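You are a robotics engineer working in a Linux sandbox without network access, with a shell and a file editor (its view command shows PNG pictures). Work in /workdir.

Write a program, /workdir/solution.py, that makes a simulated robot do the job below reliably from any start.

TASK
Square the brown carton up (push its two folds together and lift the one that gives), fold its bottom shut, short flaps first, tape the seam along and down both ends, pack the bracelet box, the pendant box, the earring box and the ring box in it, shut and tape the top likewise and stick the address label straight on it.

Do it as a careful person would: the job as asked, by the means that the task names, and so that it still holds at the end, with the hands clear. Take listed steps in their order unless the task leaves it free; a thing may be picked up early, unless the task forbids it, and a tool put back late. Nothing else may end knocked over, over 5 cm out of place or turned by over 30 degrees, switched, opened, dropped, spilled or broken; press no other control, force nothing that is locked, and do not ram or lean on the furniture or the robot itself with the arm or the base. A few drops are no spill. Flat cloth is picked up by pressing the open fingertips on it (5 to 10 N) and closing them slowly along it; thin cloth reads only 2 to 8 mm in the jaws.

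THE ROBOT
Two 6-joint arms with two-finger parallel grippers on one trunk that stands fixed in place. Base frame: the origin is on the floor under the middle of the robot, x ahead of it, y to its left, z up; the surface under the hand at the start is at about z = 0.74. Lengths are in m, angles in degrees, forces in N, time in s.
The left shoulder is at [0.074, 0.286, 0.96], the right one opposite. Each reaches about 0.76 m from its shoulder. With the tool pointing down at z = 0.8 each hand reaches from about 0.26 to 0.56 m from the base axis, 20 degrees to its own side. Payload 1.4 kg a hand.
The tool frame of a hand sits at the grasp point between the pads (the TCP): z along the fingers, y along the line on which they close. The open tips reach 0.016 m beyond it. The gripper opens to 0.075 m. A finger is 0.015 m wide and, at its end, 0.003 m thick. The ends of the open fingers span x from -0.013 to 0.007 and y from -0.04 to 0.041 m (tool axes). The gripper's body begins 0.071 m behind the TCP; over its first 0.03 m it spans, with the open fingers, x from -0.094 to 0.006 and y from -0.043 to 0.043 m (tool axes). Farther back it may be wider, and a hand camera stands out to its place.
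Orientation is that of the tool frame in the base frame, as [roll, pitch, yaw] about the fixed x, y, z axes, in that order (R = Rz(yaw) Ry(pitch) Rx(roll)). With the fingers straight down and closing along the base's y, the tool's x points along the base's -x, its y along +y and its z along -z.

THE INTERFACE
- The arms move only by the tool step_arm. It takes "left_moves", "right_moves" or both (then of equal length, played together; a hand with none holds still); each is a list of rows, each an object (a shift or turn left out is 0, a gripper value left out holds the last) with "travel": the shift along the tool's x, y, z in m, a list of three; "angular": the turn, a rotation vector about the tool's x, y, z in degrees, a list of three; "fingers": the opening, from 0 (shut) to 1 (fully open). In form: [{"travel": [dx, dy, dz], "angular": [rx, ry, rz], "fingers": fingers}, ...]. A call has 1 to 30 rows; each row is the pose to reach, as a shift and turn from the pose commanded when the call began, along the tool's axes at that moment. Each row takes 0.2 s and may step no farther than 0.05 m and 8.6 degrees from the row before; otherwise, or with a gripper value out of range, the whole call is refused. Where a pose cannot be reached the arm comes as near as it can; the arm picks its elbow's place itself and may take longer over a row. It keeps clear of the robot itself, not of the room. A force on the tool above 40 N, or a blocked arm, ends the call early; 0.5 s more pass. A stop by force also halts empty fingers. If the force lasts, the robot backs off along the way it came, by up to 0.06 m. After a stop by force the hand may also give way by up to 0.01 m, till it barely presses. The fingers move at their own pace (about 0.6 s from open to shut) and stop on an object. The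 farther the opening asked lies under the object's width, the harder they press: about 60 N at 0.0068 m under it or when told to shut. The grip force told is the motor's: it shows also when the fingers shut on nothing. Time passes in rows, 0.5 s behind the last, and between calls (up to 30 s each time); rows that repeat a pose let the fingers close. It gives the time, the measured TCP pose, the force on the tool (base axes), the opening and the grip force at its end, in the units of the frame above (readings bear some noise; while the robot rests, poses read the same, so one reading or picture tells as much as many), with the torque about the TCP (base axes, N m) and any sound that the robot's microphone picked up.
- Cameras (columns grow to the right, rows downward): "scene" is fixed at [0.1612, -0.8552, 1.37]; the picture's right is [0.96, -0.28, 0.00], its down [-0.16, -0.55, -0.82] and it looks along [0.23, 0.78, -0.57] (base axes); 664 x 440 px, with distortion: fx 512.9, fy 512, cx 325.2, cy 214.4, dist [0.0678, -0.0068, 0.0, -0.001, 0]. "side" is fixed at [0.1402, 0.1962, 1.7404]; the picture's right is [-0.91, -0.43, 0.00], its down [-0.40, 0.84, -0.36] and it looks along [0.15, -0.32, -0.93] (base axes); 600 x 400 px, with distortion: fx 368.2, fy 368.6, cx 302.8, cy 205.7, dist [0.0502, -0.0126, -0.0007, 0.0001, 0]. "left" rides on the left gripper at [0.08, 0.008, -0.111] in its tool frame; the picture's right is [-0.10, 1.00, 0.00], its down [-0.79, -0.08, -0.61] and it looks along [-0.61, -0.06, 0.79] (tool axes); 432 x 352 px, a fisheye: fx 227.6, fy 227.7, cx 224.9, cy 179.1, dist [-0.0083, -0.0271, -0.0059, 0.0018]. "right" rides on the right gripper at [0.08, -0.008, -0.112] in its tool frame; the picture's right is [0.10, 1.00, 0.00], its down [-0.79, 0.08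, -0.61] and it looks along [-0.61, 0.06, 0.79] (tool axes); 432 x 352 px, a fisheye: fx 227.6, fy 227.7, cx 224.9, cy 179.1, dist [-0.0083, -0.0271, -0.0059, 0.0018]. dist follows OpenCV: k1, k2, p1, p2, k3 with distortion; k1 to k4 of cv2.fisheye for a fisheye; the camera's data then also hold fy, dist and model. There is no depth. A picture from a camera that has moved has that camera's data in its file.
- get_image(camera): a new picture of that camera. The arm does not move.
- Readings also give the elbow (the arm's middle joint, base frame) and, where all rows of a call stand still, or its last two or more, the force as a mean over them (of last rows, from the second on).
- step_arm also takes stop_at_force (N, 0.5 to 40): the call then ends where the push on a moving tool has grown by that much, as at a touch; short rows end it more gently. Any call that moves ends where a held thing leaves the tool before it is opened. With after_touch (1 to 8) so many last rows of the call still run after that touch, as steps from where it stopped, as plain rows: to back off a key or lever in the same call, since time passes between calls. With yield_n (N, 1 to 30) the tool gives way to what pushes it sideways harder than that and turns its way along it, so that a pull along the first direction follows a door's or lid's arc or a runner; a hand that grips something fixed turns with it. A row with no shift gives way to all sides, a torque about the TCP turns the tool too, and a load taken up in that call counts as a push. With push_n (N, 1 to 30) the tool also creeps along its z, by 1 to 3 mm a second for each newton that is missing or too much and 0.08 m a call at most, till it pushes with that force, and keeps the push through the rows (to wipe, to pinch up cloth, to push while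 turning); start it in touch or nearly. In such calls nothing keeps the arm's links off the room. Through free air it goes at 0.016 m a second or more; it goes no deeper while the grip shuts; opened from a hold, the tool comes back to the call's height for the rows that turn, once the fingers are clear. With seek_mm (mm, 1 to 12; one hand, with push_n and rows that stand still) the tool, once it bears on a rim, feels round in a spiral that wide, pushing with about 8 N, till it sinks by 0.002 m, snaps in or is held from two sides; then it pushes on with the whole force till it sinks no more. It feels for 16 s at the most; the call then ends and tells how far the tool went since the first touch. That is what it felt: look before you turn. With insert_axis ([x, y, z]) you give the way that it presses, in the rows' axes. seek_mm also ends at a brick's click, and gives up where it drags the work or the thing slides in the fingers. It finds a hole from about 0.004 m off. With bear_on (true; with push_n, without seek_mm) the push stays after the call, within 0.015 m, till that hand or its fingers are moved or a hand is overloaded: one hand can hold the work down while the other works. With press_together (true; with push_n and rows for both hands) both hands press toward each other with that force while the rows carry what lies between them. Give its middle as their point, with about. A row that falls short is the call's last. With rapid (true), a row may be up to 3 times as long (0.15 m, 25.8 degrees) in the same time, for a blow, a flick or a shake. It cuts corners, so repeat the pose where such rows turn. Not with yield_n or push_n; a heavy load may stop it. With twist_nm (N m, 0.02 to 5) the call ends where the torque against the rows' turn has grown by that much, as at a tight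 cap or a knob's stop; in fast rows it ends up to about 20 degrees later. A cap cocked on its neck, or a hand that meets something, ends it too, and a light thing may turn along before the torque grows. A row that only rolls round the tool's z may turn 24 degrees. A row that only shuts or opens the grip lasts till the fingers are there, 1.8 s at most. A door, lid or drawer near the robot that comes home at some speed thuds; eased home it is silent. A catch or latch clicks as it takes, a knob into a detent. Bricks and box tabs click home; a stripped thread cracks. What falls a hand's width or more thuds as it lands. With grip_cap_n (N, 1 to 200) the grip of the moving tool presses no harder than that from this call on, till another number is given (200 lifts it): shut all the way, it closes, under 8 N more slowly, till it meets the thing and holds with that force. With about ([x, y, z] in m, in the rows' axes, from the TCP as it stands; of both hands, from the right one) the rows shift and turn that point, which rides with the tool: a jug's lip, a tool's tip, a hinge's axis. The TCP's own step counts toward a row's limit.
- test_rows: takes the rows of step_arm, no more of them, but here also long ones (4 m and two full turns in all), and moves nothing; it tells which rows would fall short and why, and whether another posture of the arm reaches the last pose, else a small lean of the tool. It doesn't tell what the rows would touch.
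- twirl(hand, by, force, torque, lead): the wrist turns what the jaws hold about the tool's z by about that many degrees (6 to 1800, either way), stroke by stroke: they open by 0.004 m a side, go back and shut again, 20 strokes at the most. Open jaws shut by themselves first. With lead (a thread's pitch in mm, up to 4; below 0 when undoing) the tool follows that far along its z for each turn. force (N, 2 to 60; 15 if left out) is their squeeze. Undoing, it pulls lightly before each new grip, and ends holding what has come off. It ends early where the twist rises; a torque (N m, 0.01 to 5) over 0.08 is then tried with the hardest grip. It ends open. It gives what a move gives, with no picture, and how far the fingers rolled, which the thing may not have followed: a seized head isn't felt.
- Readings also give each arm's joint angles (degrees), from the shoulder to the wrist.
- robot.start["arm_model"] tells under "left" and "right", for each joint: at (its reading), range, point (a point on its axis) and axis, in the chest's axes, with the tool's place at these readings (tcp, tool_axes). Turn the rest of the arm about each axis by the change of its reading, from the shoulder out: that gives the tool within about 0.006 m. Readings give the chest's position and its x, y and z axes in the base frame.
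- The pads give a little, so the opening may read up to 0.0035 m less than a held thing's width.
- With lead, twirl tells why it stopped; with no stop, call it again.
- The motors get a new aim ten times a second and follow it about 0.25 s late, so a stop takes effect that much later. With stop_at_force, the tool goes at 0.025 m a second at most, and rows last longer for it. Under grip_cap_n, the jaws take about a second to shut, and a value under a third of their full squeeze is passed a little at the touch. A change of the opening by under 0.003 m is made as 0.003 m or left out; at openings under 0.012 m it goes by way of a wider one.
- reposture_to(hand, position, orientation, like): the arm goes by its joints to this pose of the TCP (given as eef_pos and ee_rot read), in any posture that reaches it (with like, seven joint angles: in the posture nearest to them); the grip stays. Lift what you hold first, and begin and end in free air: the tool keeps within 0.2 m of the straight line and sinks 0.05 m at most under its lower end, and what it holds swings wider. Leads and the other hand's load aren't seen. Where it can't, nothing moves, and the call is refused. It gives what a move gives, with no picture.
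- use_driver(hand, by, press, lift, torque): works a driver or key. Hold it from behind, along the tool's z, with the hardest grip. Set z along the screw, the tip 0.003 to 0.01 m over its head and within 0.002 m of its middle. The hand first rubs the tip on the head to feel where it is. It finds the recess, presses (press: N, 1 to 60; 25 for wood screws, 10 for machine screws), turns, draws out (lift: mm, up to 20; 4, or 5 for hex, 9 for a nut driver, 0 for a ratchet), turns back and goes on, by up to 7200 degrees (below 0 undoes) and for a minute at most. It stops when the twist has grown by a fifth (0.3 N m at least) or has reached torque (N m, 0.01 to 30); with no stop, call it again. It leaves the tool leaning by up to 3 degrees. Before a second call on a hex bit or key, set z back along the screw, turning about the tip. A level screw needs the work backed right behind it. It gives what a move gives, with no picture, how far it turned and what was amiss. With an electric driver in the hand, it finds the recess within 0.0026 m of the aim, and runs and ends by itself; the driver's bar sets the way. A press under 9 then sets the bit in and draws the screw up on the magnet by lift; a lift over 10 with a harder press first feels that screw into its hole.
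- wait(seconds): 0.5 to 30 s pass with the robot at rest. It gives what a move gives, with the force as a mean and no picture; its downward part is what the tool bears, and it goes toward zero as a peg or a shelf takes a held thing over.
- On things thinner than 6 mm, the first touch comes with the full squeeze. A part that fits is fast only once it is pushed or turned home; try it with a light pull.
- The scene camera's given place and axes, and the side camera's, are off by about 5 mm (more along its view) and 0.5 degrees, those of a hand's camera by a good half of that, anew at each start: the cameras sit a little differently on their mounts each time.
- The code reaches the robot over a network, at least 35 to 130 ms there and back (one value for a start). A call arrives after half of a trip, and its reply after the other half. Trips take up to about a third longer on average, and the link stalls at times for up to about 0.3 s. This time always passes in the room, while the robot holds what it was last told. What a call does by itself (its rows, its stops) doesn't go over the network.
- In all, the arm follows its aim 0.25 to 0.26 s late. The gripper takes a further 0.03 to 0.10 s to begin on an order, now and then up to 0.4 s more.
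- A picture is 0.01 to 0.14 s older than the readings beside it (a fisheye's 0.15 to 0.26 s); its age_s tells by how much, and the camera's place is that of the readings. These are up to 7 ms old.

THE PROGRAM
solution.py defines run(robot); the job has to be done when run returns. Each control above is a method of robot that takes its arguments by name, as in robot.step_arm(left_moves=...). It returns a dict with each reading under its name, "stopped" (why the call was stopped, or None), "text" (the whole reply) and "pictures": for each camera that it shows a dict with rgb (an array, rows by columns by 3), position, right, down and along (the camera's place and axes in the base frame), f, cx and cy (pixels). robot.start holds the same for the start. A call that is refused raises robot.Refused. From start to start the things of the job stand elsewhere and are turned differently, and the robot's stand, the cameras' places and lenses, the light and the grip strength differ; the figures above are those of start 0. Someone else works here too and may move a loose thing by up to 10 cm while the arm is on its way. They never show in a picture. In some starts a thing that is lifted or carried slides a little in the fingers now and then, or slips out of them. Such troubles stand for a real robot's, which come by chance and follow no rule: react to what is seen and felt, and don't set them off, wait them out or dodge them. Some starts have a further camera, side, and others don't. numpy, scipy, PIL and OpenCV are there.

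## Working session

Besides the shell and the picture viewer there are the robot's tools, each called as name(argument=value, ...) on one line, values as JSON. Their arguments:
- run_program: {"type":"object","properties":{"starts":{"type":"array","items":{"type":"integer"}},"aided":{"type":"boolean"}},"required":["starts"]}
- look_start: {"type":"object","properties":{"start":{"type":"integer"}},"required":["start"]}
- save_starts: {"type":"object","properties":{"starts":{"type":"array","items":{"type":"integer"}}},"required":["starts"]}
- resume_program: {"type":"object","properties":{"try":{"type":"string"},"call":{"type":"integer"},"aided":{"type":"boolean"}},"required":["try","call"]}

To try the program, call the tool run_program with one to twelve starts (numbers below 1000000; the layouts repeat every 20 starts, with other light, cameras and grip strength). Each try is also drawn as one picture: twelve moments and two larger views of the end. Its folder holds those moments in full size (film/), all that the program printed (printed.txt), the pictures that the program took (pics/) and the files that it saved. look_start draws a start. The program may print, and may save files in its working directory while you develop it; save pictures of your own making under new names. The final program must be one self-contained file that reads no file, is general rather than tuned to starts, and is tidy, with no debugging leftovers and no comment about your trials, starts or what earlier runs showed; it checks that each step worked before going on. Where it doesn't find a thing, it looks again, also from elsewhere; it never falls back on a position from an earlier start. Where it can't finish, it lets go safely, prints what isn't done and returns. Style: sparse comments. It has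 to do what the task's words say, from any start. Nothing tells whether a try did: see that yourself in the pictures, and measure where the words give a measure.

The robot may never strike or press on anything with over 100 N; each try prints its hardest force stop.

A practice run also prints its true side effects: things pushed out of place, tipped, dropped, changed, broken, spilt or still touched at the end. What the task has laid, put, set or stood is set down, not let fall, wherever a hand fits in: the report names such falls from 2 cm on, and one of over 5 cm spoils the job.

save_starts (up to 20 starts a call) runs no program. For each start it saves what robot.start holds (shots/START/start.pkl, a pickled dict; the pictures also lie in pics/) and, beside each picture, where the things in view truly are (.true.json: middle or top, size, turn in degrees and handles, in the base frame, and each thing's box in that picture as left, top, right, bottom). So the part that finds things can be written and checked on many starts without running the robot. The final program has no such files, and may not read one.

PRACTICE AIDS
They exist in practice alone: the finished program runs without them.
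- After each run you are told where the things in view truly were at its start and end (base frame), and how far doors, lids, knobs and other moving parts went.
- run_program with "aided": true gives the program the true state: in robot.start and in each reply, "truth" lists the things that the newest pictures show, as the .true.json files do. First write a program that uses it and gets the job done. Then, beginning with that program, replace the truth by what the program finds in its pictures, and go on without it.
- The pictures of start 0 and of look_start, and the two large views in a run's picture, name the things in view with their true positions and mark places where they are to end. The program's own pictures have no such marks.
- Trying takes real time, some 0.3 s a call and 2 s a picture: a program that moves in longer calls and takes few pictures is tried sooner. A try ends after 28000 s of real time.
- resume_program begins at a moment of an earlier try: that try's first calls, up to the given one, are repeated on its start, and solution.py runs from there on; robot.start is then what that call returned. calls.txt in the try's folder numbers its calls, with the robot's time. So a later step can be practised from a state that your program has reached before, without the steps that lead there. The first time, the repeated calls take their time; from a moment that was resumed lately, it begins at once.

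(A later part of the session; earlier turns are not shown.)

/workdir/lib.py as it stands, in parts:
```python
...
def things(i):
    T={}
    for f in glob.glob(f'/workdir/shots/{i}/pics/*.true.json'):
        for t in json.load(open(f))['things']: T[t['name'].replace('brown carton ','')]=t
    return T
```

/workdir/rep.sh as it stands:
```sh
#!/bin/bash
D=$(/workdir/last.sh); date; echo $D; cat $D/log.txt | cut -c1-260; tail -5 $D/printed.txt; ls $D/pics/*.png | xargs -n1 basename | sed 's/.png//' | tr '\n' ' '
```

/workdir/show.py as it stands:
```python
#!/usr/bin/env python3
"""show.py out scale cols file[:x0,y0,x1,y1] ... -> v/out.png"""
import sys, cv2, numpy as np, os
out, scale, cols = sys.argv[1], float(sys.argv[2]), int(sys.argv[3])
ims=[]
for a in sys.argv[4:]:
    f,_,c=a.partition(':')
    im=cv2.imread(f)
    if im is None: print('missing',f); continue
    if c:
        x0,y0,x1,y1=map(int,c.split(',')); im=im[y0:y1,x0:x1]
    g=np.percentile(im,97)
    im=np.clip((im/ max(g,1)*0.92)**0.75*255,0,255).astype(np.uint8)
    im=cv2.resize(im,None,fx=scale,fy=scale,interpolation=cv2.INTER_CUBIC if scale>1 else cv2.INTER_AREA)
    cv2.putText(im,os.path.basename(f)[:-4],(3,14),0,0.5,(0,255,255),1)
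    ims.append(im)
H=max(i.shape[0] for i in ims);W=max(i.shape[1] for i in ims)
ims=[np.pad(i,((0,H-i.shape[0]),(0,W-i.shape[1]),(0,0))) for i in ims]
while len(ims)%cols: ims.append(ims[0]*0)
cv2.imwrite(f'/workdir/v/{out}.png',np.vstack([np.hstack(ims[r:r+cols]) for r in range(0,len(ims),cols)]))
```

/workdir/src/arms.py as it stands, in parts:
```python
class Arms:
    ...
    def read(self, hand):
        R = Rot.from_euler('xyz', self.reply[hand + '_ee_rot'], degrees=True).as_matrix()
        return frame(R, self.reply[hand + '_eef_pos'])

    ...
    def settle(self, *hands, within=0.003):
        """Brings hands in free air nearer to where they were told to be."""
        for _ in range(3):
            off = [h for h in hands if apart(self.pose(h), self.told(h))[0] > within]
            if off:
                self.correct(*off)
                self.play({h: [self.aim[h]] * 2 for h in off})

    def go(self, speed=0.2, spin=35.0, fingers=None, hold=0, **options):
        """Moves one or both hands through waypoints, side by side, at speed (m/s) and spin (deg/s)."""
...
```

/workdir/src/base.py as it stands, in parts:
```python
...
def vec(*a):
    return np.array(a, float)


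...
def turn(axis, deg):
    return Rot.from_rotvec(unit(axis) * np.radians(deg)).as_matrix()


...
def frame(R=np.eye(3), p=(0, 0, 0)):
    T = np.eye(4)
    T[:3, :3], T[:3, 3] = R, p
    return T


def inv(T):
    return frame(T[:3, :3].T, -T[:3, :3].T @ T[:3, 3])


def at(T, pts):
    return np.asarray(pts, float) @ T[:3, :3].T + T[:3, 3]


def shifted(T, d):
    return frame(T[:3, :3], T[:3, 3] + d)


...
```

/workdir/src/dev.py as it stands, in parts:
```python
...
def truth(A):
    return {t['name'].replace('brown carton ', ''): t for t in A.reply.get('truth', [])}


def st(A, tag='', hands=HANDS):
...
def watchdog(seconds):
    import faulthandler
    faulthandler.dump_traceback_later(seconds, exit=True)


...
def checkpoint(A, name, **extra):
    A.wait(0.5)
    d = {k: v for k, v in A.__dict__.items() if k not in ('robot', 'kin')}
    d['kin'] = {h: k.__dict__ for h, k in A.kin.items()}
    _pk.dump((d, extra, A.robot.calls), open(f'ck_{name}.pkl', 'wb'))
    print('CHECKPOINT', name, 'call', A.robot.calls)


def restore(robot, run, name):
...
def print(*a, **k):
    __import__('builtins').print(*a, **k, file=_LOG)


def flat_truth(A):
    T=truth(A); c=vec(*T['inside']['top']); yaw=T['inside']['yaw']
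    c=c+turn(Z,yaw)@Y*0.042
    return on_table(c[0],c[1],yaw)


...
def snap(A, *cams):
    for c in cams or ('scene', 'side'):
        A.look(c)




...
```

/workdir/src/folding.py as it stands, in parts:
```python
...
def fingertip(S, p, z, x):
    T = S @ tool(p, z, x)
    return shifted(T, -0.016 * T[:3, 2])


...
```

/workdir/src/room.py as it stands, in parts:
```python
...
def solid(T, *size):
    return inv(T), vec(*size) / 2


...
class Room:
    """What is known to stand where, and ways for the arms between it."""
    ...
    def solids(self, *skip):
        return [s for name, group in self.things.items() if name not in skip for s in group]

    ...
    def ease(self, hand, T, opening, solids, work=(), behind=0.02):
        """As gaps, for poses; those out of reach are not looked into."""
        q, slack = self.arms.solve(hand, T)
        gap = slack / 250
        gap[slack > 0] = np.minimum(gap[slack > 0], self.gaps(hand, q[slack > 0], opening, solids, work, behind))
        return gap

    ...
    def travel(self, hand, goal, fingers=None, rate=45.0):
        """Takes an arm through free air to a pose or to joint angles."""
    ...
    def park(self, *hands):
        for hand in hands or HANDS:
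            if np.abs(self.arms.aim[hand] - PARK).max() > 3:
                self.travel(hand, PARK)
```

```bash
cd /workdir; cat src/vision.py src/survey.py src/x.py; cat lib.py; cat mk.sh log.sh
```

```text
def bilinear(image, px):
    m = px.astype(np.float32)
    return cv2.remap(image, m[..., 0], m[..., 1], cv2.INTER_LINEAR, borderMode=cv2.BORDER_CONSTANT, borderValue=np.nan)


def nudge(T, d):
    """T shifted by d[:3] (m) and turned by d[3:] (degrees) about its own origin."""
    return frame(Rot.from_rotvec(d[3:], degrees=True).as_matrix() @ T[:3, :3], T[:3, 3] + d[:3])


def block(x, y, z):
    return np.array([(a, b, c) for a in x for b in y for c in z], float)


def hand_shape(opening):
    """Convex pieces of a hand in its tool frame."""
    pieces = [block((-0.094, 0.007), (-0.045, 0.045), (-0.1, -0.071)),
              block((-0.075, -0.014), (-0.03, 0.03), (-0.21, -0.1)),
              block((0.068, 0.103), (-0.02, 0.02), (-0.142, -0.105)),
              block((-0.015, 0.07), (-0.012, 0.012), (-0.145, -0.125))]
    for side in (-1, 1):
        y = lambda thick: side * (opening / 2 + vec(0, thick))
        pieces.append(np.vstack([block((-0.006, 0.007), y(0.003), (0.016,)), block((-0.056, 0.007), y(0.028), (-0.05,))]))
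        pieces.append(block((-0.094, 0.007), side * (opening / 2 + vec(-0.015, 0.028)), (-0.072, -0.05)))
    return pieces


def silhouette(view, pieces, grow=0):
    mask = np.zeros(view.rgb.shape[:2], np.uint8)
    for piece in pieces:
        s = np.linspace(0, 1, 5)[:, None, None, None]
        pts = (s * piece[:, None] + (1 - s) * piece[None]).reshape(-1, 3)
        local = at(inv(view.T), pts)
        pts = pts[local[:, 2] > 0.25 * np.linalg.norm(local, axis=1)]
        if len(pts) > 2:
            cv2.fillConvexPoly(mask, cv2.convexHull(np.round(view.project(pts)).astype(np.int32)), 1)
    return cv2.dilate(mask, np.ones((2 * grow + 1,) * 2, np.uint8)) > 0


def robot_mask(arms, view):
    """Pixels that the robot hides, or that lie outside a fisheye's circle."""
    pieces = []
    for hand, (q, opening) in view.hands.items():
        kin = arms.kin[hand]
        if hand == view.name:
            shape = hand_shape(opening)
            pieces += [at(view.T @ inv(arms.mount[hand]), p) for p in shape[:2] + shape[4:]]
            continue
        pieces += [at(kin.forward(q), p) for p in hand_shape(opening)]
        joints = kin.joint_places(q)
        cube = block(*[(-0.042, 0.042)] * 3)
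        pieces += [np.vstack([a + cube, b + cube]) for a, b in zip(joints, joints[1:])]
    mask = silhouette(view, pieces, 4)
    if view.fisheye:
        v, u = np.indices(mask.shape)
        mask |= np.hypot((u - view.c[0]) / view.f[0], (v - view.c[1]) / view.f[1]) > 0.97
    return mask


def brownness(arms, view):
    rgb = cv2.GaussianBlur(view.rgb.astype(np.float32), (0, 0), 0.6)
    image = rgb[..., 0] - rgb[..., 2]
    image[robot_mask(arms, view)] = np.nan
    return image


def samples(segments, step=0.006):
    pts, dirs = [], []
    for p, q in np.asarray(segments, float):
        n = max(1, int(np.linalg.norm(q - p) / step))
        pts.append(p + np.outer((np.arange(n) + 0.5) / n, q - p))
        dirs.append(np.tile(unit(q - p), (n, 1)))
    return np.vstack(pts), np.vstack(dirs)


def find_edges(image, px, normals, reach):
    """Where the image falls most steeply along each normal, and by how much."""
    s = np.arange(-reach - 1, reach + 1.01, 0.5)
    profile = bilinear(image, px[:, None] + normals[:, None] * s[None, :, None])
    fall = np.nan_to_num(profile[:, :-4] - profile[:, 4:])
    k, i = np.clip(fall.argmax(1), 1, fall.shape[1] - 2), np.arange(len(px))
    a, b, c = fall[i, k - 1], fall[i, k], fall[i, k + 1]
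    shift = s[k + 2] + 0.25 * np.clip((a - c) / np.minimum(a - 2 * b + c, -1e-6), -2, 2)
    return px + normals * shift[:, None], b * (a != 0) * (c != 0)


def locate_camera(view, image, pts, dirs, reaches=(30, 20, 12, 7, 4, 3)):
    """Corrects a camera's pose from a known anticlockwise outline; returns it, its information and the share found."""
    d, scale = np.zeros(6), vec(0.02, 0.02, 0.02, 5, 5, 5)
    for reach in reaches:
        px = view.project(pts, nudge(view.T, d))
        t = view.project(pts + 0.001 * dirs, nudge(view.T, d)) - px
        normals = np.column_stack([-t[:, 1], t[:, 0]]) / np.linalg.norm(t, axis=1, keepdims=True)
        found, strength = find_edges(image, px, normals, reach)
        ok = strength > max(3, 0.3 * np.percentile(strength, 80))
        miss = lambda d: np.r_[((view.project(pts[ok], nudge(view.T, d)) - found[ok]) * normals[ok]).sum(1), 0.5 * d / scale]
        fit = least_squares(miss, d, loss='soft_l1' if reach > 7 else 'cauchy', f_scale=max(reach / 8, 0.5),
                            x_scale=scale, max_nfev=15)
        d = fit.x
    return nudge(view.T, d), fit.jac.T @ fit.jac, np.sum(np.abs(fit.fun[:-6]) < 1) / len(pts)


def flat_outline():
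    corners = [(-0.0975, -0.119), (0.2385, -0.119), (0.2385, -0.05), (0.2415, -0.046), (0.2415, 0.046), (0.2385, 0.05),
               (0.2385, 0.119), (-0.0975, 0.119), (-0.0975, 0.05), (-0.1005, 0.044), (-0.1005, -0.044), (-0.0975, -0.05)]
    segments = [((*p, 0), (*q, 0)) for p, q in zip(corners, corners[1:] + corners[:1]) if np.hypot(*np.subtract(p, q)) > 0.02]
    pts, dirs = samples(segments)
    pts[:, 2] = np.interp(pts[:, 0], (-0.1, 0.04), (0.0065, 0.0115))
    return pts, dirs


def on_table(x, y, yaw):
    return frame(turn(Z, yaw), (x, y, TABLE))


def yaw_of(T):
    return np.degrees(np.arctan2(T[1, 0], T[0, 0]))


def twist(A, B):
    return np.r_[A[:3, 3] - B[:3, 3], rotvec(A[:3, :3] @ B[:3, :3].T)]


def calibrate(arms, sightings, flat):
    """Joint offsets, camera places and the flat carton's pose that best explain the cameras' poses relative to it."""
    names = list(HANDS) + list(arms.fixed)
    spread = np.r_[0.05, 0.05, 10, [0.7, 0.7, 0.7, 3, 3, 3] * 2, [0.002] * 3 + [0.3] * 3, [0.002] * 3 + [0.3] * 3,
                   ([0.005] * 3 + [0.5] * 3) * len(arms.fixed)]
    weights = []
    for name, q, _, information in sightings:
        noise = np.linalg.inv(information) * 2 + np.diag(vec(0.001, 0.001, 0.001, 0.1, 0.1, 0.1) ** 2)
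        if name in HANDS:
            T, J = arms.kin[name].jacobian(q)
            J[:3] += np.cross(J[3:].T, T[:3, :3] @ arms.mount[name][:3, 3]).T
            J[:3] *= np.pi / 180
            noise += J @ np.diag(vec(0.1, 0.15, 0.15, 0.3, 0.3, 0.5) ** 2) @ J.T
        weights.append(np.linalg.cholesky(np.linalg.inv(noise)).T)

    def unpack(x):
        x = x * spread
        cameras = {n: nudge(arms.given[n], x[15 + 6 * i:21 + 6 * i]) for i, n in enumerate(names)}
        return on_table(*(x[:3] + (*flat[:2, 3], yaw_of(flat)))), dict(left=x[3:9], right=x[9:15]), cameras

    def miss(x):
        carton, offset, cameras = unpack(x)
        errors = []
        for (name, q, seen, _), W in zip(sightings, weights):
            T = arms.kin[name].forward(q + offset[name]) @ cameras[name] if name in HANDS else cameras[name]
            errors.append(W @ twist(T, carton @ seen))
        return np.r_[np.concatenate(errors), x]

    rough = least_squares(miss, np.zeros(len(spread)), loss='soft_l1', f_scale=2.0, max_nfev=6)
    fit = least_squares(miss, rough.x, loss='cauchy', f_scale=3.0, max_nfev=20)
    flat, offset, cameras = unpack(fit.x)
    for hand in HANDS:
        arms.aim[hand] = arms.aim[hand] + offset[hand] - arms.offset[hand]
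        arms.offset[hand], arms.mount[hand] = offset[hand], cameras[hand]
    arms.fixed = {c: cameras[c] for c in arms.fixed}
    return flat, np.sqrt((fit.fun[:6 * len(sightings)].reshape(-1, 6) ** 2).mean(1))


HAND_POINTS = np.vstack(hand_shape(0.075))


def survey_postures(arms, hand, flat, count=7):
    """Varied postures, high above the table, from which the hand's camera sees the flat carton."""
    kin, side = arms.kin[hand], 1 if hand == 'left' else -1
    view = View(arms.robot.start['pictures'][hand])
    view.name, view.hands, view.T = hand, {hand: (None, 0.075)}, arms.mount[hand]
    hidden = robot_mask(arms, view)
    rim = at(flat, flat_outline()[0][::6])
    bearing = rim.mean(0) - kin.points[0]
    bearing = -side * np.degrees(np.arctan2(bearing[1], bearing[0]))
    rng, good = np.random.default_rng(0), []
    for _ in range(2500):
        q = rng.uniform((bearing - 35, -5, 50, 15, 50, -85), (bearing + 15, 55, 120, 82, 130, 85))
        T = kin.forward(q)
        pts = at(T, HAND_POINTS)
        if not 0.875 < pts[:, 2].min() < 0.97 or pts[:, 0].min() < 0.17 or pts[:, 0].max() > flat[0, 3] + 0.17:
            continue
        u, v = view.project(rim, T @ arms.mount[hand]).astype(int).T
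        inside = (u > 15) & (u < hidden.shape[1] - 15) & (v > 15) & (v < hidden.shape[0] - 15)
        seen = np.sum(~hidden[v[inside], u[inside]]) / len(rim)
        good.append((seen - 0.5 * np.linalg.norm(at(T, arms.mount[hand][:3, 3]) - rim.mean(0)), q))
    pool = np.array([q for _, q in sorted(good, key=lambda g: -g[0])[:max(count, len(good) // 5)]])
    chosen = [pool[0]]
    for _ in range(count - 1):
        gap = np.min([np.linalg.norm((pool - q) / vec(15, 20, 25, 20, 20, 50), axis=1) for q in chosen], axis=0)
        chosen.append(pool[gap.argmax()])
    return sorted(chosen, key=lambda q: q[5])


def survey(arms, flat):
    """Calibrates arms and cameras on the flat carton; returns its pose."""
    arms.swing(left=PARK, right=PARK, fingers=0.075)
    views = [arms.look(camera) for camera in arms.fixed]
    for hand in HANDS:
        for q in survey_postures(arms, hand, flat):
            arms.swing(**{hand: q}, hold=1)
            views.append(arms.look(hand))
            arms.learn(hand)
        arms.swing(**{hand: PARK})
    images = [brownness(arms, view) for view in views]
    readings = [v.hands[v.name][0] - arms.offset[v.name] if v.name in HANDS else None for v in views]
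    pts, dirs = flat_outline()
    for reaches, least in (((30, 20, 12, 7, 4, 3), 0.6), ((12, 7, 4, 3), 0.5)):
        sightings = []
        for view, image, q in zip(views, images, readings):
            name = view.name
            view.T = arms.fixed[name] if q is None else arms.kin[name].forward(q + arms.offset[name]) @ arms.mount[name]
            T, information, share = locate_camera(view, image, at(flat, pts), dirs @ flat[:3, :3].T, reaches)
            print(name, round(share, 2), np.round(twist(T, view.T) * vec(1e3, 1e3, 1e3, 1, 1, 1), 1))
            if share > least and apart(T, view.T)[0] < 0.05:
                sightings.append((name, q, inv(flat) @ T, information))
        flat, misfit = calibrate(arms, sightings, flat)
        print('misfit', np.round(misfit, 1), '\noffset', arms.offset, '\nflat', flat[:3, 3], yaw_of(flat))
    return flat
def shut_hull(S,h,up=0.0): return [solid(S@frame(p=(0,0,(up-h)/2)),0.207,0.147,h+up)]
def run(robot):
    watchdog(1200)
    A,e=restore(robot,'040_start17','bent'); room=Room(A); H=0.1675
    def see(up):
        snap(A,'side'); S=stand_truth(A,H); room.things['carton']=shut_hull(S,H,up); return S
    see(0.072); room.park()
    slide(room,see(0.072),[0,24,0,24],frame(turn(Z,-90),(0.41,-0.14,TABLE+H))); room.park()
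    S=see(0.072); checkpoint(A,'bent')
    fold_pair(room,S,24,144); room.park()
    S=see(0.072); checkpoint(A,'short')
    gap,hand,path=bend_plan(room,S,2,[0,80,0,80],48)
    room.travel(hand,path[0],0.03); A.settle(hand); A.go(**{hand:path[1]},speed=0.1); A.grip(hand,0)
    for i,f in ((2,6),(3,12),(3,18),(4,18),(4,18),(5,18)):
        A.go(**{hand:path[i]},speed=0.05,spin=10,hold=4,push={hand:-f*Z}); st(A,f'bend {12*(i-1)} {f}',[hand]); carton_truth(A)
import pickle, json, glob, os, sys
for _p in ('base','arms','vision','room','carton','dev'): exec(open(f'/workdir/src/{_p}.py').read())
def start(i): return pickle.load(open(f'/workdir/shots/{i}/start.pkl','rb'))
def loadview(f):
    d=json.load(open(f[:-4]+'.json')); d['rgb']=cv2.imread(f)[:,:,::-1]; return View(d)
_s=start(0)
KIN={h:Kinematics(_s['arm_model'][h],vec(0,0,0.96)) for h in HANDS}
def ik(h,T): return KIN[h].solve(T)
import builtins; P=builtins.print
def ortho(v,F,xr,yr,res=0.0005):
    xs=np.arange(xr[0],xr[1],res); ys=np.arange(yr[1],yr[0],-res)
    g=np.stack(np.meshgrid(xs,ys),-1); g=np.concatenate([g,g[...,:1]*0],-1)
    px=v.project(at(F,g)).astype(np.float32)
    im=cv2.remap(v.rgb[:,:,::-1].copy(),px[...,0],px[...,1],cv2.INTER_CUBIC)
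    return np.clip((im/max(np.percentile(im,97),1)*0.92)**0.7*255,0,255).astype(np.uint8)
def grid(im,xr,yr,res=0.0005,step=0.02):
    o=im.copy()
    for x in np.arange(np.ceil(xr[0]/step)*step,xr[1],step):
        c=int(round((x-xr[0])/res)); cv2.line(o,(c,0),(c,im.shape[0]),(255,255,0),1); cv2.putText(im,f'{x*100:.0f}',(c+2,12),0,0.4,(0,255,255)); cv2.putText(o,f'{x*100:.0f}',(c+2,12),0,0.4,(0,255,255))
    for y in np.arange(np.ceil(yr[0]/step)*step,yr[1],step):
        r=int(round((yr[1]-y)/res)); cv2.line(o,(0,r),(im.shape[1],r),(255,255,0),1); cv2.putText(im,f'{y*100:.0f}',(2,r-2),0,0.4,(0,255,255)); cv2.putText(o,f'{y*100:.0f}',(2,r-2),0,0.4,(0,255,255))
    return cv2.addWeighted(im,0.75,o,0.25,0)
def tile(ims,cols,name='a'):
    H=max(i.shape[0] for i in ims);W=max(i.shape[1] for i in ims)
    ims=[np.pad(i,((0,H-i.shape[0]),(0,W-i.shape[1]),(0,0))) for i in ims]
    while len(ims)%cols: ims.append(ims[0]*0)
    cv2.imwrite(f'/workdir/v/{name}.png',np.vstack([np.hstack(ims[r:r+cols]) for r in range(0,len(ims),cols)]))
def things(i):
    T={}
    for f in glob.glob(f'/workdir/shots/{i}/pics/*.true.json'):
        for t in json.load(open(f))['things']: T[t['name'].replace('brown carton ','')]=t
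    return T
#!/bin/bash
# mk.sh part... : concatenates src parts into solution.py
cd /workdir; : > solution.py
for p in "$@"; do cat src/$p.py >> solution.py; echo >> solution.py; done
python3 -m py_compile solution.py
#!/bin/bash
/workdir/rep.sh | grep -v "${1:-^zzz}" | sed 's/stop=None//; s/\.0*\([] ,]\)/\1/g; s/  */ /g; s/\[ /[/g; s/nan/-/g' | cut -c1-${2:-170}
```

```bash
cd /workdir; for r in 026 027 038 059 060; do echo "#### $r"; awk '/^def stand_truth|^def snap/{f=0} {l[NR]=$0} /^def run\(/{s=NR} END{for(i=s;i<=NR;i++) print l[i]}' runs/${r}_start17/solution.py; done
```

```text
#### 026
def run(robot):
    watchdog(900)
    A=Arms(Counted(robot)); F=survey(A,flat_truth(A)); checkpoint(A,'cal',F=F); print('true',flat_truth(A)[:3,3])
    TL=tool((0,0,0),(0.3,0.42,-1),(-1,0.15,0)); cl=CORN[np.argmax(at(TL,CORN)@vec(0,1,-0.5))]
    L=lambda a,b,z,T=TL: F@shifted(T,vec(a,b,z)-at(T,cl))
    def where(tag):
        p=at(inv(F)@A.pose('left'),cl); st(A,tag); print('      corner',np.round(p*1000,1)); return p
    R=lambda a,z,b=-0.1: tip(F,(a,b,z),(-0.5,0.1,-1),-Y)
    def C(t,r=0.132,o=0.003):
        b=np.interp(t,(10,40),(-0.1,-0.03)); o=np.interp(t,(40,90),(0.003,0.01)); r=np.interp(t,(40,90),(0.134,0.12)); t=np.radians(t)
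        return R(0.1+r*np.cos(t)+o*np.sin(t),0.003+r*np.sin(t)-o*np.cos(t),b)
    A.go(left=L(0.0,-0.135,0.16),right=R(0.255,0.16),fingers=0)
    A.go(left=L(0.0,-0.135,0.03),right=R(0.255,0.03),hold=1); where('above')
    A.go(left=L(0.0,-0.135,-0.002),right=R(0.25,0.002),speed=0.03,hold=1); z0=where('down')[2]-0.002
    line=lambda s: L(0.0,-0.1175+s*0.9,z0+0.007-s*0.3)
    A.go(left=line(-0.035),speed=0.05,hold=1); where('start')
    A.go(left=line(-0.012),speed=0.03,hold=1); where('mid'); A.correct('left')
    A.go(left=line(0.008),speed=0.02,hold=1); p=where('adv'); angles(A)
    A.go(left=L(0.0,-0.107,z0),speed=0.02,hold=1); p=where('land'); angles(A)
    A.go(left=L(0.0,p[1],z0+0.002),speed=0.02,hold=2,push=dict(left=-Z*12)); p=where('press'); angles(A)
    snap(A,'left'); shift=p[1]+0.116; print('shift',shift); F0=F; F=F@frame(p=(0,shift,0))
    A.go(right=R(0.236,0.003),speed=0.02,hold=1); st(A,'touch'); angles(A)
    for t in (8,20):
        A.go(right=C(t),speed=0.03,hold=1); st(A,f't{t}'); angles(A)
    checkpoint(A,'sq',F=F)
    last=20
    for top in (60,90,105,115,122,129):
        A.go(right=[C(t) for t in range(last,top+1,4)],speed=0.08,hold=1); snap(A,'side'); A.wait(); st(A,f't{top}',['right']); angles(A)
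        last=max(top-65,10)
        A.go(right=[C(t) for t in range(top,last-1,-5)],speed=0.08,hold=1); snap(A,'scene'); A.wait(); angles(A)

#### 027
def run(robot):
    watchdog(900)
    A,e=restore(robot,'026_start17','cal'); F=e['F']
    TL=tool((0,0,0),(0.3,0.42,-1),(-1,0.15,0)); cl=CORN[np.argmax(at(TL,CORN)@vec(0,1,-0.5))]
    L=lambda a,b,z,T=TL: F@shifted(T,vec(a,b,z)-at(T,cl))
    def where(tag):
        p=at(inv(F)@A.pose('left'),cl); st(A,tag); print('      corner',np.round(p*1000,1)); return p
    R=lambda a,z,b=-0.1: tip(F,(a,b,z),(-0.5,0.1,-1),-Y)
    def C(t,r=0.132,o=0.003):
        b=-0.095; o=np.interp(t,(40,90),(0.0,0.005)); r=np.interp(t,(40,90),(0.126,0.115)); t=np.radians(t)
        return R(0.1+r*np.cos(t)+o*np.sin(t),0.003+r*np.sin(t)-o*np.cos(t),b)
    A.go(left=L(0.0,-0.135,0.16),right=R(0.255,0.16),fingers=0)
    A.go(left=L(0.0,-0.135,0.03),right=R(0.255,0.03),hold=1); where('above')
    A.go(left=L(0.0,-0.135,-0.002),right=R(0.25,0.002),speed=0.03,hold=1); z0=where('down')[2]-0.002
    line=lambda s: L(0.0,-0.1175+s*0.9,z0+0.007-s*0.3)
    A.go(left=line(-0.035),speed=0.05,hold=1); where('start')
    A.go(left=line(-0.012),speed=0.03,hold=1); where('mid'); A.correct('left')
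    A.go(left=line(0.008),speed=0.02,hold=1); p=where('adv'); angles(A)
    A.go(left=L(0.0,-0.107,z0),speed=0.02,hold=1); p=where('land'); angles(A)
    A.go(left=L(0.0,p[1],z0+0.002),speed=0.02,hold=2,push=dict(left=-Z*12)); p=where('press'); angles(A)
    snap(A,'left'); shift=p[1]+0.116; print('shift',shift); F0=F; F=F@frame(p=(0,shift,0))
    A.go(right=R(0.228,0.003,-0.095),speed=0.02,hold=1); st(A,'touch'); angles(A)
    for t in (8,20):
        A.go(right=C(t),speed=0.03,hold=1); st(A,f't{t}'); angles(A)
    checkpoint(A,'sq',F=F)
    last=20
    for top in (90,105,115,125,135):
        A.go(right=[C(t) for t in range(last,top+1,4)],speed=0.08,hold=1); snap(A,'side'); A.wait(); st(A,f't{top}',['right']); angles(A)
        last=max(top-75,20)
        A.go(right=[C(t) for t in range(top,last-1,-5)],speed=0.08,hold=1); snap(A,'scene'); A.wait(); angles(A)

#### 038
def run(robot):
    watchdog(900)
    A,e=restore(robot,'034_start17','rest'); snap(A); F,t=carton_truth(A); room=Room(A)
    TL=tool((0,0,0),(0.3,0.42,-1),(-1,0.15,0)); cl=CORN[np.argmax(at(TL,CORN)@vec(0,1,-0.5))]
    def C(t,F,b=-0.095):
        o=np.interp(t,(40,90),(0.0,0.005)); r=np.interp(t,(40,90),(0.13,0.115)); t=np.radians(t)
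        return tip(F,(0.1+r*np.cos(t)+o*np.sin(t),b,0.003+r*np.sin(t)-o*np.cos(t)),(-0.5,0.2,-1),-Y)
    N=tool((0,0,0),(0.3,0.8,-1),(-1,0.15,0))
    L=lambda a,b,z: F@shifted(N,vec(a,b,z)-at(N,cl))
    A.go(left=[L(-0.04,-0.15,0.17),L(-0.04,-0.135,0.03),L(-0.04,-0.108,0.025)],right=[shifted(C(t-15,F,-0.02),0.12*Z),C(t-15,F,-0.02)],hold=1)
    A.go(left=L(-0.04,-0.108,0.007),speed=0.03,hold=2,push=dict(left=-Z*12)); snap(A,'side')
    A.go(right=[C(u,F,-0.02) for u in np.arange(40,141,1)],speed=0.1,hold=1); A.wait(15); carton_truth(A)
    A.go(right=[C(u,F,-0.02) for u in range(140,69,-5)],speed=0.1,hold=1); carton_truth(A)
    A.go(left=A.told('left'),push=dict(left=0*Z))
    A.go(left=L(-0.04,-0.135,0.03),speed=0.05)
    A.go(left=L(-0.04,-0.15,0.17),right=shifted(A.told('right'),vec(0,-0.03,0.06)))
    K=centre_truth(A); room.things['carton']=hull(K,(-0.12,0.12)); room.park(); snap(A); checkpoint(A,'side')
    stand_up(room,centre_truth(A),HALF[1],(0.40,-0.15,-70)); snap(A)
    checkpoint(A,'stand')
    fold_short_flaps(room,stand_truth(A,0.1675),carton_truth(A,False)[1])
    checkpoint(A,'short')

#### 059
def run(robot):
    watchdog(900)
    A,e=restore(robot,'058_start17','long'); snap(A,'side'); room=Room(A); H=0.1675
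    def see(up):
        snap(A,'side'); S=stand_truth(A,H); room.things['carton']=shut_hull(S,H,up); return S
    slide(room,see(0.056),[37,90,36,90],frame(turn(Z,-40),(0.38,-0.17,TABLE+H))); room.park()
    S=see(0.056)
    gun=A.M@frame(turn(Z,21),(0.509,-0.485,0.769))
    gun=gun@frame(p=(-0.05,-0.018,0))@frame(turn(Z,10))@frame(p=(0.05,0.018,0))
    T=gun@G; above=shifted(T,-T[:3,2]*0.1)
    room.travel('right',shifted(above,Z*0.04),0.06)
    A.go(right=[above,shifted(T,-T[:3,2]*0.02)],speed=0.1,hold=1); A.settle('right'); A.go(right=T,speed=0.04,hold=1)
    A.grip('right',0)
    A.load['right']=(6.5,at(inv(G),(0.03,0,0))); room.held['right']=at(inv(G),GUN)
    A.go(right=shifted(T,Z*0.12),speed=0.08,hold=1)
    room.travel('right',roller_pose(S,0.16,-0.03,-68),rate=25)
    shut_long_flaps(room,S); S=see(0)
    checkpoint(A,'ready',S=S,T=T)
    stroke=tape_start(room,S)
    A.go(left=A.told('left'),hold=1,push=dict(left=0*Z))
    A.go(left=shifted(A.told('left'),0.05*Z),speed=0.08); carton_truth(A)
    gap,hold=hold_plan(room,S); print('hold',gap,(inv(S)@hold[1])[:3])
    room.travel('left',hold[0],0.0); A.settle('left')
    A.go(left=hold[1],speed=0.04,hold=1); A.go(left=hold[1],hold=2,push=dict(left=-20*Z)); st(A,'held'); snap(A); carton_truth(A)
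    checkpoint(A,'top',S=S,lead=stroke.lead,T=T)
    tape_end(room,stroke); snap(A)
    checkpoint(A,'cut',S=S,T=T)

#### 060
def run(robot):
    watchdog(900)
    A,e=restore(robot,'059_start17','cut'); room=Room(A); H=0.1675; T=e['T']
    def see(up):
        snap(A,'side'); S=stand_truth(A,H); room.things['carton']=shut_hull(S,H,up); return S
    S=see(0); room.held['right']=at(inv(G),GUN)
    A.go(left=A.told('left'),hold=1,push=dict(left=0*Z))
    A.go(left=shifted(A.told('left'),0.04*Z),speed=0.08); room.park('left'); carton_truth(A)
    room.travel('right',shifted(T,0.1*Z),rate=25)
    A.go(right=shifted(T,0.02*Z),speed=0.08,hold=1); A.settle('right')
    A.go(right=T,speed=0.03,hold=1); st(A,'down',['right']); gun_truth(A)
    A.load['right']=(0,Z); room.held['right']=np.zeros((0,3))
    A.go(right=T,hold=1); A.grip('right',0.06); gun_truth(A)
    A.go(right=shifted(T,-0.1*T[:3,2]),speed=0.1); room.park(); S=see(0)
    checkpoint(A,'taped',S=S)
    drag(room,S,frame(turn(Z,-88),(0.38,-0.14,TABLE+H)),[(-0.085,0,0),(0.085,0,0)])
    S=see(0); room.park(); S=see(0)
    checkpoint(A,'turned',S=S)
```

```bash
cd /workdir; cat > t.py <<'E'
exec(open('lib.py').read())
for i in (17,3):
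    T=things(i)
    for n,t in T.items():
        if 'flap' in n or 'wall' in n: continue
        P(i,n,{k:v for k,v in t.items() if k not in('name',)})
E
python3 t.py; ls runs/060_start17 runs/060_start17/pics | head -40; ./show.py a 1.0 2 shots/17/pics/000_scene.png shots/17/pics/000_side.png shots/17/pics/000_left.png shots/17/pics/000_right.png
```

```text
17 brown carton {'centre': [0.468, -0.131, 0.742], 'size': [0.2, 0.096, 0.004], 'yaw': -91.0, 'tilt': 0, 'foot_top_z': [0.74, 0.743], 'box': [9, 149, 26, 182]}
17 bracelet box {'centre': [0.666, -0.05, 0.753], 'size': [0.12, 0.042, 0.026], 'yaw': 44.0, 'tilt': 0, 'foot_top_z': [0.74, 0.766], 'box': [26, 204, 52, 232]}
17 inside {'top': [0.426, -0.131, 0.813], 'size': [0.188, 0.128], 'yaw': -91.0}
17 pendant box {'centre': [0.543, 0.116, 0.755], 'size': [0.056, 0.08, 0.03], 'yaw': 130.0, 'tilt': 0, 'foot_top_z': [0.74, 0.77], 'box': [42, 172, 77, 212]}
17 earring box {'centre': [0.398, 0.126, 0.754], 'size': [0.052, 0.066, 0.028], 'yaw': -22.0, 'tilt': 0, 'foot_top_z': [0.74, 0.768], 'box': [21, 117, 55, 159]}
17 ring box {'centre': [0.356, 0.236, 0.759], 'size': [0.05, 0.05, 0.038], 'yaw': -83.0, 'tilt': 0, 'foot_top_z': [0.74, 0.778], 'box': [42, 91, 88, 137]}
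17 address label {'centre': [0.639, 0.101, 0.815], 'size': [0.06, 0.1, 0.0], 'yaw': -88.0, 'tilt': 0, 'foot_top_z': [0.814, 0.816], 'box': [45, 223, 80, 251]}
17 care box {'centre': [0.475, 0.455, 0.755], 'size': [0.2, 0.26, 0.03], 'yaw': -90.0, 'tilt': 0, 'foot_top_z': [0.74, 0.77], 'box': [114, 87, 259, 222]}
3 brown carton {'centre': [0.355, -0.157, 0.742], 'size': [0.2, 0.096, 0.004], 'yaw': -97.0, 'tilt': 0, 'foot_top_z': [0.74, 0.743], 'box': [10, 131, 53, 171]}
3 bracelet box {'centre': [0.587, -0.077, 0.753], 'size': [0.12, 0.042, 0.026], 'yaw': -92.0, 'tilt': 0, 'foot_top_z': [0.74, 0.766], 'box': [53, 211, 86, 231]}
3 inside {'top': [0.313, -0.152, 0.813], 'size': [0.188, 0.128], 'yaw': -97.0}
3 pendant box {'centre': [0.275, 0.18, 0.755], 'size': [0.056, 0.08, 0.03], 'yaw': 67.0, 'tilt': 0, 'foot_top_z': [0.74, 0.77], 'box': [80, 73, 120, 128]}
3 earring box {'centre': [0.352, 0.04, 0.754], 'size': [0.052, 0.066, 0.028], 'yaw': -28.0, 'tilt': 0, 'foot_top_z': [0.74, 0.768], 'box': [48, 126, 78, 163]}
3 ring box {'centre': [0.262, 0.01, 0.759], 'size': [0.05, 0.05, 0.038], 'yaw': -89.0, 'tilt': 0, 'foot_top_z': [0.74, 0.778], 'box': [26, 95, 60, 131]}
3 address label {'centre': [0.529, 0.102, 0.815], 'size': [0.06, 0.1, 0.0], 'yaw': -71.0, 'tilt': 0, 'foot_top_z': [0.814, 0.816], 'box': [78, 203, 116, 241]}
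runs/060_start17:
calls.txt
ck_taped.pkl
ck_turned.pkl
film
film.png
log.txt
pics
printed.txt
solution.py

runs/060_start17/pics:
356_side.json
356_side.png
371_side.json
371_side.png
388_side.json
388_side.png
391_side.json
391_side.png
```

View /workdir/v/a.png

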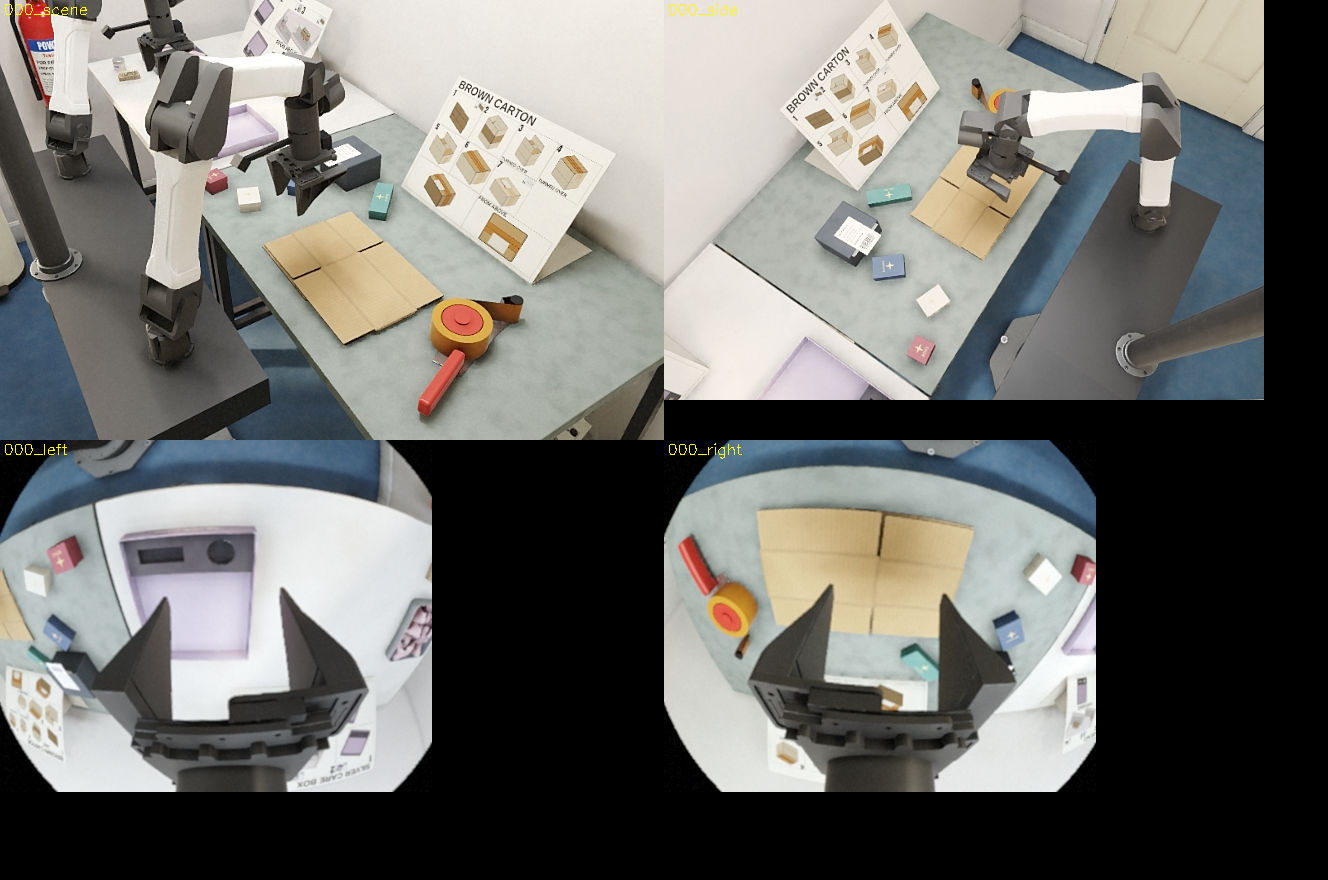

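```bash
cd /workdir; cat > src/x.py <<'E'
def ltruth(A,tag=''):
    snap(A,'side'); t=truth(A).get('address label'); print('  label',tag,None if t is None else {k:v for k,v in t.items() if k not in('name','box')})
def run(robot):
    watchdog(600)
    A,e=restore(robot,'026_start17','cal'); F=e['F']; room=Room(A); snap(A,'side'); t=truth(A)['address label']
    c=at(F@inv(flat_truth(A)),t['centre']); L=frame(turn(Z,t['yaw']+90),c); print(c)
    room.things['feeder']=[solid(L@frame(p=(0.033,0,-0.0375)),0.118,0.12,0.075)]
    grip=lambda pitch,aside,side: fingertip(np.eye(4),(-0.035,0,0),turn(Z,aside)@turn(Y,pitch)@X,side*turn(Z,aside)@Y)
    for side in (1,-1):
        for aside in (-30,-15,0):
            g=grip(15,aside,side); print(side,aside,room.ease('left',np.array([L@g,shifted(L@g,vec(-0.05,0,0.01))]),0.03,room.solids()))
    g=grip(15,-15,1); T=L@g
    room.travel('left',shifted(T,vec(-0.05,0,0.02)),0.03); A.settle('left'); snap(A,'left')
    A.go(left=T,speed=0.04,hold=1); A.settle('left'); st(A,'in',['left']); snap(A,'left','scene')
    A.grip('left',0); st(A,'grip',['left']); ltruth(A); snap(A,'left')
    for d in ((0,0,0.015),(0.0,0,0.04),(-0.01,0,0.07),(-0.03,0,0.1)):
        A.go(left=shifted(T,L[:3,:3]@d),speed=0.04,hold=1); st(A,'peel',['left']); ltruth(A); snap(A,'left')
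    snap(A,'scene')
    checkpoint(A,'peeled',F=F,g=g)
    goal=frame(turn(Z,0),(0.47,-0.08,0.75))
    g2=grip(30,-15,1)
    A.go(left=shifted(goal@g2,0.09*Z),speed=0.1,hold=1); A.settle('left'); ltruth(A); snap(A,'left','scene')
    for z in (0.05,0.03,0.015,0.006):
        A.go(left=shifted(goal@g2,z*Z),speed=0.03,hold=1); st(A,'lay',['left']); ltruth(A); snap(A,'left')
    P=lambda x,z: fingertip(goal,(x,0,z),(0,0.7,-1),-Y)
    room.travel('right',P(0.03,0.05),0.0); A.settle('right')
    A.go(right=P(0.03,0.003),speed=0.04,hold=1); A.go(right=P(0.03,0.0),hold=2,push=dict(right=-8*Z)); ltruth(A,'pressed'); snap(A,'left','scene')
    A.grip('left',0.012); ltruth(A,'opened'); snap(A,'left')
    A.go(left=shifted(goal@g2,vec(-0.04,0,0.012)),speed=0.03,hold=1); st(A,'out'); ltruth(A,'out'); snap(A,'left')
    A.go(left=shifted(goal@g2,vec(-0.07,0,0.06)),speed=0.08,hold=1)
    A.go(right=P(-0.045,0.0),speed=0.03,hold=1); ltruth(A,'wiped'); snap(A,'left')
    A.go(right=P(-0.045,0.05),speed=0.05,push=dict(right=0*Z)); room.park(); ltruth(A,'end'); snap(A,'scene')
E
./mk.sh base arms vision survey room carton turning folding taping dev x
```

```text
(no output)
```

resume_program(try="026_start17", call=34, aided=true)

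```text
start 17: the program ran to its end; ended at 117 s after 65 calls; force stops 0; side effects: none; picture: runs/062_start17/film.png
truly, at the start (base frame, m): brown carton middle [0.468, -0.131, 0.742], turned -91.0 degrees; bracelet box middle [0.666, -0.05, 0.753], turned 44.0 degrees; brown carton inside top [0.426, -0.131, 0.813], turned -91.0 degrees; pendant box middle [0.543, 0.116, 0.755], turned 130.0 degrees; earring box middle [0.398, 0.126, 0.754], turned -22.0 degrees; ring box middle [0.356, 0.236, 0.759], turned -83.0 degrees; address label middle [0.639, 0.101, 0.815], turned -88.0 degrees; brown carton front bottom flap middle [0.384, -0.13, 0.742], turned to 0.0 degrees (shut 90.0, open 0.0); brown carton left bottom flap middle [0.389, -0.1, 0.748], turned to 0.0 degrees (shut 90.0, open 0.0); brown carton back bottom flap middle [0.382, -0.27, 0.751], turned to 0.0 degrees (shut 90.0, open 0.0); care box middle [0.475, 0.455, 0.755], turned -90.0 degrees; brown carton left wall middle [0.469, -0.101, 0.748], turned to 2.0 degrees (shut 90.0, open 0.0); brown carton right bottom flap middle [0.386, -0.3, 0.744], turned to -0.0 degrees (shut 90.0, open 0.0); brown carton back wall middle [0.466, -0.271, 0.751], turned to 178.0 degrees (shut 90.0, open 0.0); brown carton right wall middle [0.466, -0.302, 0.744], turned to 2.0 degrees (shut 90.0, open 0.0); brown carton left top flap middle [0.549, -0.103, 0.748], turned to 0.0 degrees (shut 90.0, open 0.0)
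truly, at the end (base frame, m): brown carton middle [0.429, -0.137, 0.742], turned -80.0 degrees; bracelet box middle [0.666, -0.05, 0.753], turned 44.0 degrees; brown carton inside top [0.387, -0.144, 0.813], turned -80.0 degrees; pendant box middle [0.543, 0.116, 0.755], turned 130.0 degrees; earring box middle [0.398, 0.126, 0.754], turned -22.0 degrees; ring box middle [0.356, 0.236, 0.759], turned -83.0 degrees; address label middle [0.415, -0.092, 0.75], turned -80.0 degrees; brown carton right bottom flap middle [0.379, -0.318, 0.744], turned to -0.0 degrees (shut 90.0, open 0.0); brown carton back bottom flap middle [0.37, -0.289, 0.751], turned to 0.0 degrees (shut 90.0, open 0.0); care box middle [0.475, 0.455, 0.755], turned -90.0 degrees; brown carton right wall middle [0.458, -0.305, 0.744], turned to 2.0 degrees (shut 90.0, open 0.0); brown carton back wall middle [0.453, -0.275, 0.751], turned to 178.0 degrees (shut 90.0, open 0.0); red tape gun middle [0.509, -0.485, 0.769], turned 21.0 degrees; brown carton front bottom flap middle [0.346, -0.151, 0.742], turned to 0.0 degrees (shut 90.0, open 0.0); brown carton right top flap middle [0.537, -0.291, 0.744], turned to -0.0 degrees (shut 90.0, open 0.0); brown carton back top flap middle [0.535, -0.26, 0.751], turned to 0.0 degrees (shut 90.0, open 0.0)
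truly, parts that move: brown carton front bottom flap turns from 90 (shut) to 0 (open) degrees: 0 at the start, 0 to 0 on the way, 0 at the end; brown carton left bottom flap turns from 90 (shut) to 0 (open) degrees: 0 at the start, 0 to 0.3 on the way, 0.3 at the end; brown carton back bottom flap turns from 90 (shut) to 0 (open) degrees: 0 at the start, 0 to 0 on the way, 0 at the end; brown carton left wall turns from 90 (shut) to 0 (open) degrees: 2 at the start, 2 to 2 on the way, 2 at the end; brown carton right bottom flap turns from 90 (shut) to 0 (open) degrees: -0 at the start, -0 to -0 on the way, -0 at the end; brown carton back wall turns from 90 (shut) to 0 (open) degrees: 178 at the start, 178 to 178 on the way, 178 at the end; brown carton right wall turns from 90 (shut) to 0 (open) degrees: 2 at the start, 2 to 2 on the way, 2 at the end; brown carton left top flap turns from 90 (shut) to 0 (open) degrees: 0 at the start, 0 to 0 on the way, 0 at the end
```

```bash
cd /workdir; ./log.sh route 200; ls $(ls -d runs/* | tail -1)/pics/*.png | xargs -n1 basename | tr '\n' ' '
```

```text
/workdir/runs/062_start17
[0.6457 0.1095 0.815 ]
1 -30 [0.0089 0.0566]
1 -15 [0.0109 0.0588]
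1 0 [0.0129 0.0603]
-1 -30 [0.0094 0.058 ]
-1 -15 [0.0112 0.0564]
-1 0 [0.0129 0.0603]
[66.9] in | l p[0.592 0.111 0.813] lag[-4 0 -6] 1.3d F[0 -1 3] w30.0
[68.3] grip | l p[0.595 0.112 0.822] lag[0 1 3] 1.3d F[-6 1 5] w0.3
 label {'centre': [0.642, 0.101, 0.82], 'size': [0.06, 0.1, 0], 'yaw': -88, 'tilt': 3, 'foot_top_z': [0.815, 0.825]}
[69.7] peel | l p[0.592 0.114 0.825] lag[-4 3 -9] 1.0d F[4 -3 -7] w0.3
 label {'centre': [0.638, 0.104, 0.821], 'size': [0.06, 0.1, 0], 'yaw': -88, 'tilt': 4, 'foot_top_z': [0.815, 0.827]}
[71.5] peel | l p[0.592 0.116 0.848] lag[-4 4 -11] 1.8d F[5 -3 -5] w0.3
 label {'centre': [0.637, 0.106, 0.833], 'size': [0.06, 0.1, 0], 'yaw': -88, 'tilt': 20, 'foot_top_z': [0.815, 0.851]}
[73.3] peel | l p[0.584 0.113 0.879] lag[-2 2 -10] 1.3d F[6 -2 -6] w0.3
 label {'centre': [0.626, 0.104, 0.86], 'size': [0.06, 0.1, 0], 'yaw': -88, 'tilt': 26, 'foot_top_z': [0.838, 0.882]}
[75.3] peel | l p[0.565 0.112 0.912] lag[-1 1 -7] 0.8d F[7 -2 -5] w0.3
 label {'centre': [0.607, 0.103, 0.892], 'size': [0.06, 0.1, 0], 'yaw': -88, 'tilt': 26, 'foot_top_z': [0.87, 0.914]}
CHECKPOINT peeled call 62
 label {'centre': [0.454, -0.082, 0.813], 'size': [0.06, 0.1, 0], 'yaw': -91, 'tilt': 40, 'foot_top_z': [0.779, 0.846]}
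[82.7] lay | l p[0.421 -0.079 0.811] lag[-1 -2 3] 0.4d F[-4 5 4] w0.3
 label {'centre': [0.458, -0.084, 0.779], 'size': [0.06, 0.1, 0], 'yaw': -91, 'tilt': 33, 'foot_top_z': [0.75, 0.808]}
[84.5] lay | l p[0.421 -0.079 0.789] lag[-1 -3 1] 0.4d F[-4 6 5] w0.3
 label {'centre': [0.462, -0.087, 0.769], 'size': [0.06, 0.1, 0], 'yaw': -93, 'tilt': 19, 'foot_top_z': [0.75, 0.787]}
[86.1] lay | l p[0.421 -0.079 0.775] lag[-1 -2 3] 0.4d F[-5 6 6] w0.3
 label {'centre': [0.464, -0.086, 0.762], 'size': [0.06, 0.1, 0], 'yaw': -92, 'tilt': 9, 'foot_top_z': [0.75, 0.774]}
[87.5] lay | l p[0.424 -0.081 0.773] lag[2 -5 9] 2.1d F[-4 5 6] w0.3
 label {'centre': [0.467, -0.087, 0.761], 'size': [0.06, 0.1, 0], 'yaw': -91, 'tilt': 6, 'foot_top_z': [0.751, 0.771]}
 label pressed {'centre': [0.468, -0.088, 0.759], 'size': [0.06, 0.1, 0], 'yaw': -91, 'tilt': 5, 'foot_top_z': [0.749, 0.769]}
 label opened {'centre': [0.467, -0.087, 0.753], 'size': [0.06, 0.1, 0], 'yaw': -91, 'tilt': 2, 'foot_top_z': [0.748, 0.758]}
[98] out | l p[0.383 -0.074 0.768] lag[1 2 -2] 0.5d F[4 -4 -6] w12.2 | r p[0.501 -0.088 0.769] lag[1 1 6] 0.8d F[-1 0 13] w0.0
 label out {'centre': [0.467, -0.087, 0.752], 'size': [0.06, 0.1, 0], 'yaw': -91, 'tilt': 2, 'foot_top_z': [0.748, 0.756]}
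 label wiped {'centre': [0.426, -0.089, 0.752], 'size': [0.06, 0.1, 0], 'yaw': -82, 'tilt': 2, 'foot_top_z': [0.748, 0.755]}
 label end {'centre': [0.415, -0.092, 0.75], 'size': [0.06, 0.1, 0], 'yaw': -80, 'tilt': 2, 'foot_top_z': [0.748, 0.751]}
044_side 049_left 055_left 056_scene 058_side 059_left 061_side 062_left 064_side 065_left 068_side 069_left 071_side 072_left 073_scene 076_side 077_left 078_scene 080_side 081_left 083_side 084_left
044_side.png 049_left.png 055_left.png 056_scene.png 058_side.png 059_left.png 061_side.png 062_left.png 064_side.png 065_left.png 068_side.png 069_left.png 071_side.png 072_left.png 073_scene.png 076_side.png 077_left.png 078_scene.png 080_side.png 081_left.png 083_side.png 084_left.png 087_side.png 088_left.png 090_side.png 091_left.png 096_side.png 097_left.png 098_scene.png 100_side.png 101_left.png 103_side.png 104_left.png 108_side.png 109_left.png 114_side.png 115_scene.png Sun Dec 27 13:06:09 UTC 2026
```

```bash
cd /workdir; p=runs/062_start17/pics; ./show.py a 1.0 3 $p/049_left.png $p/055_left.png $p/072_left.png $p/081_left.png $p/101_left.png $p/104_left.png $p/073_scene.png:200,40,632,392 $p/098_scene.png:150,40,582,392 $p/115_scene.png:150,40,582,392
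```

```text
(no output)
```

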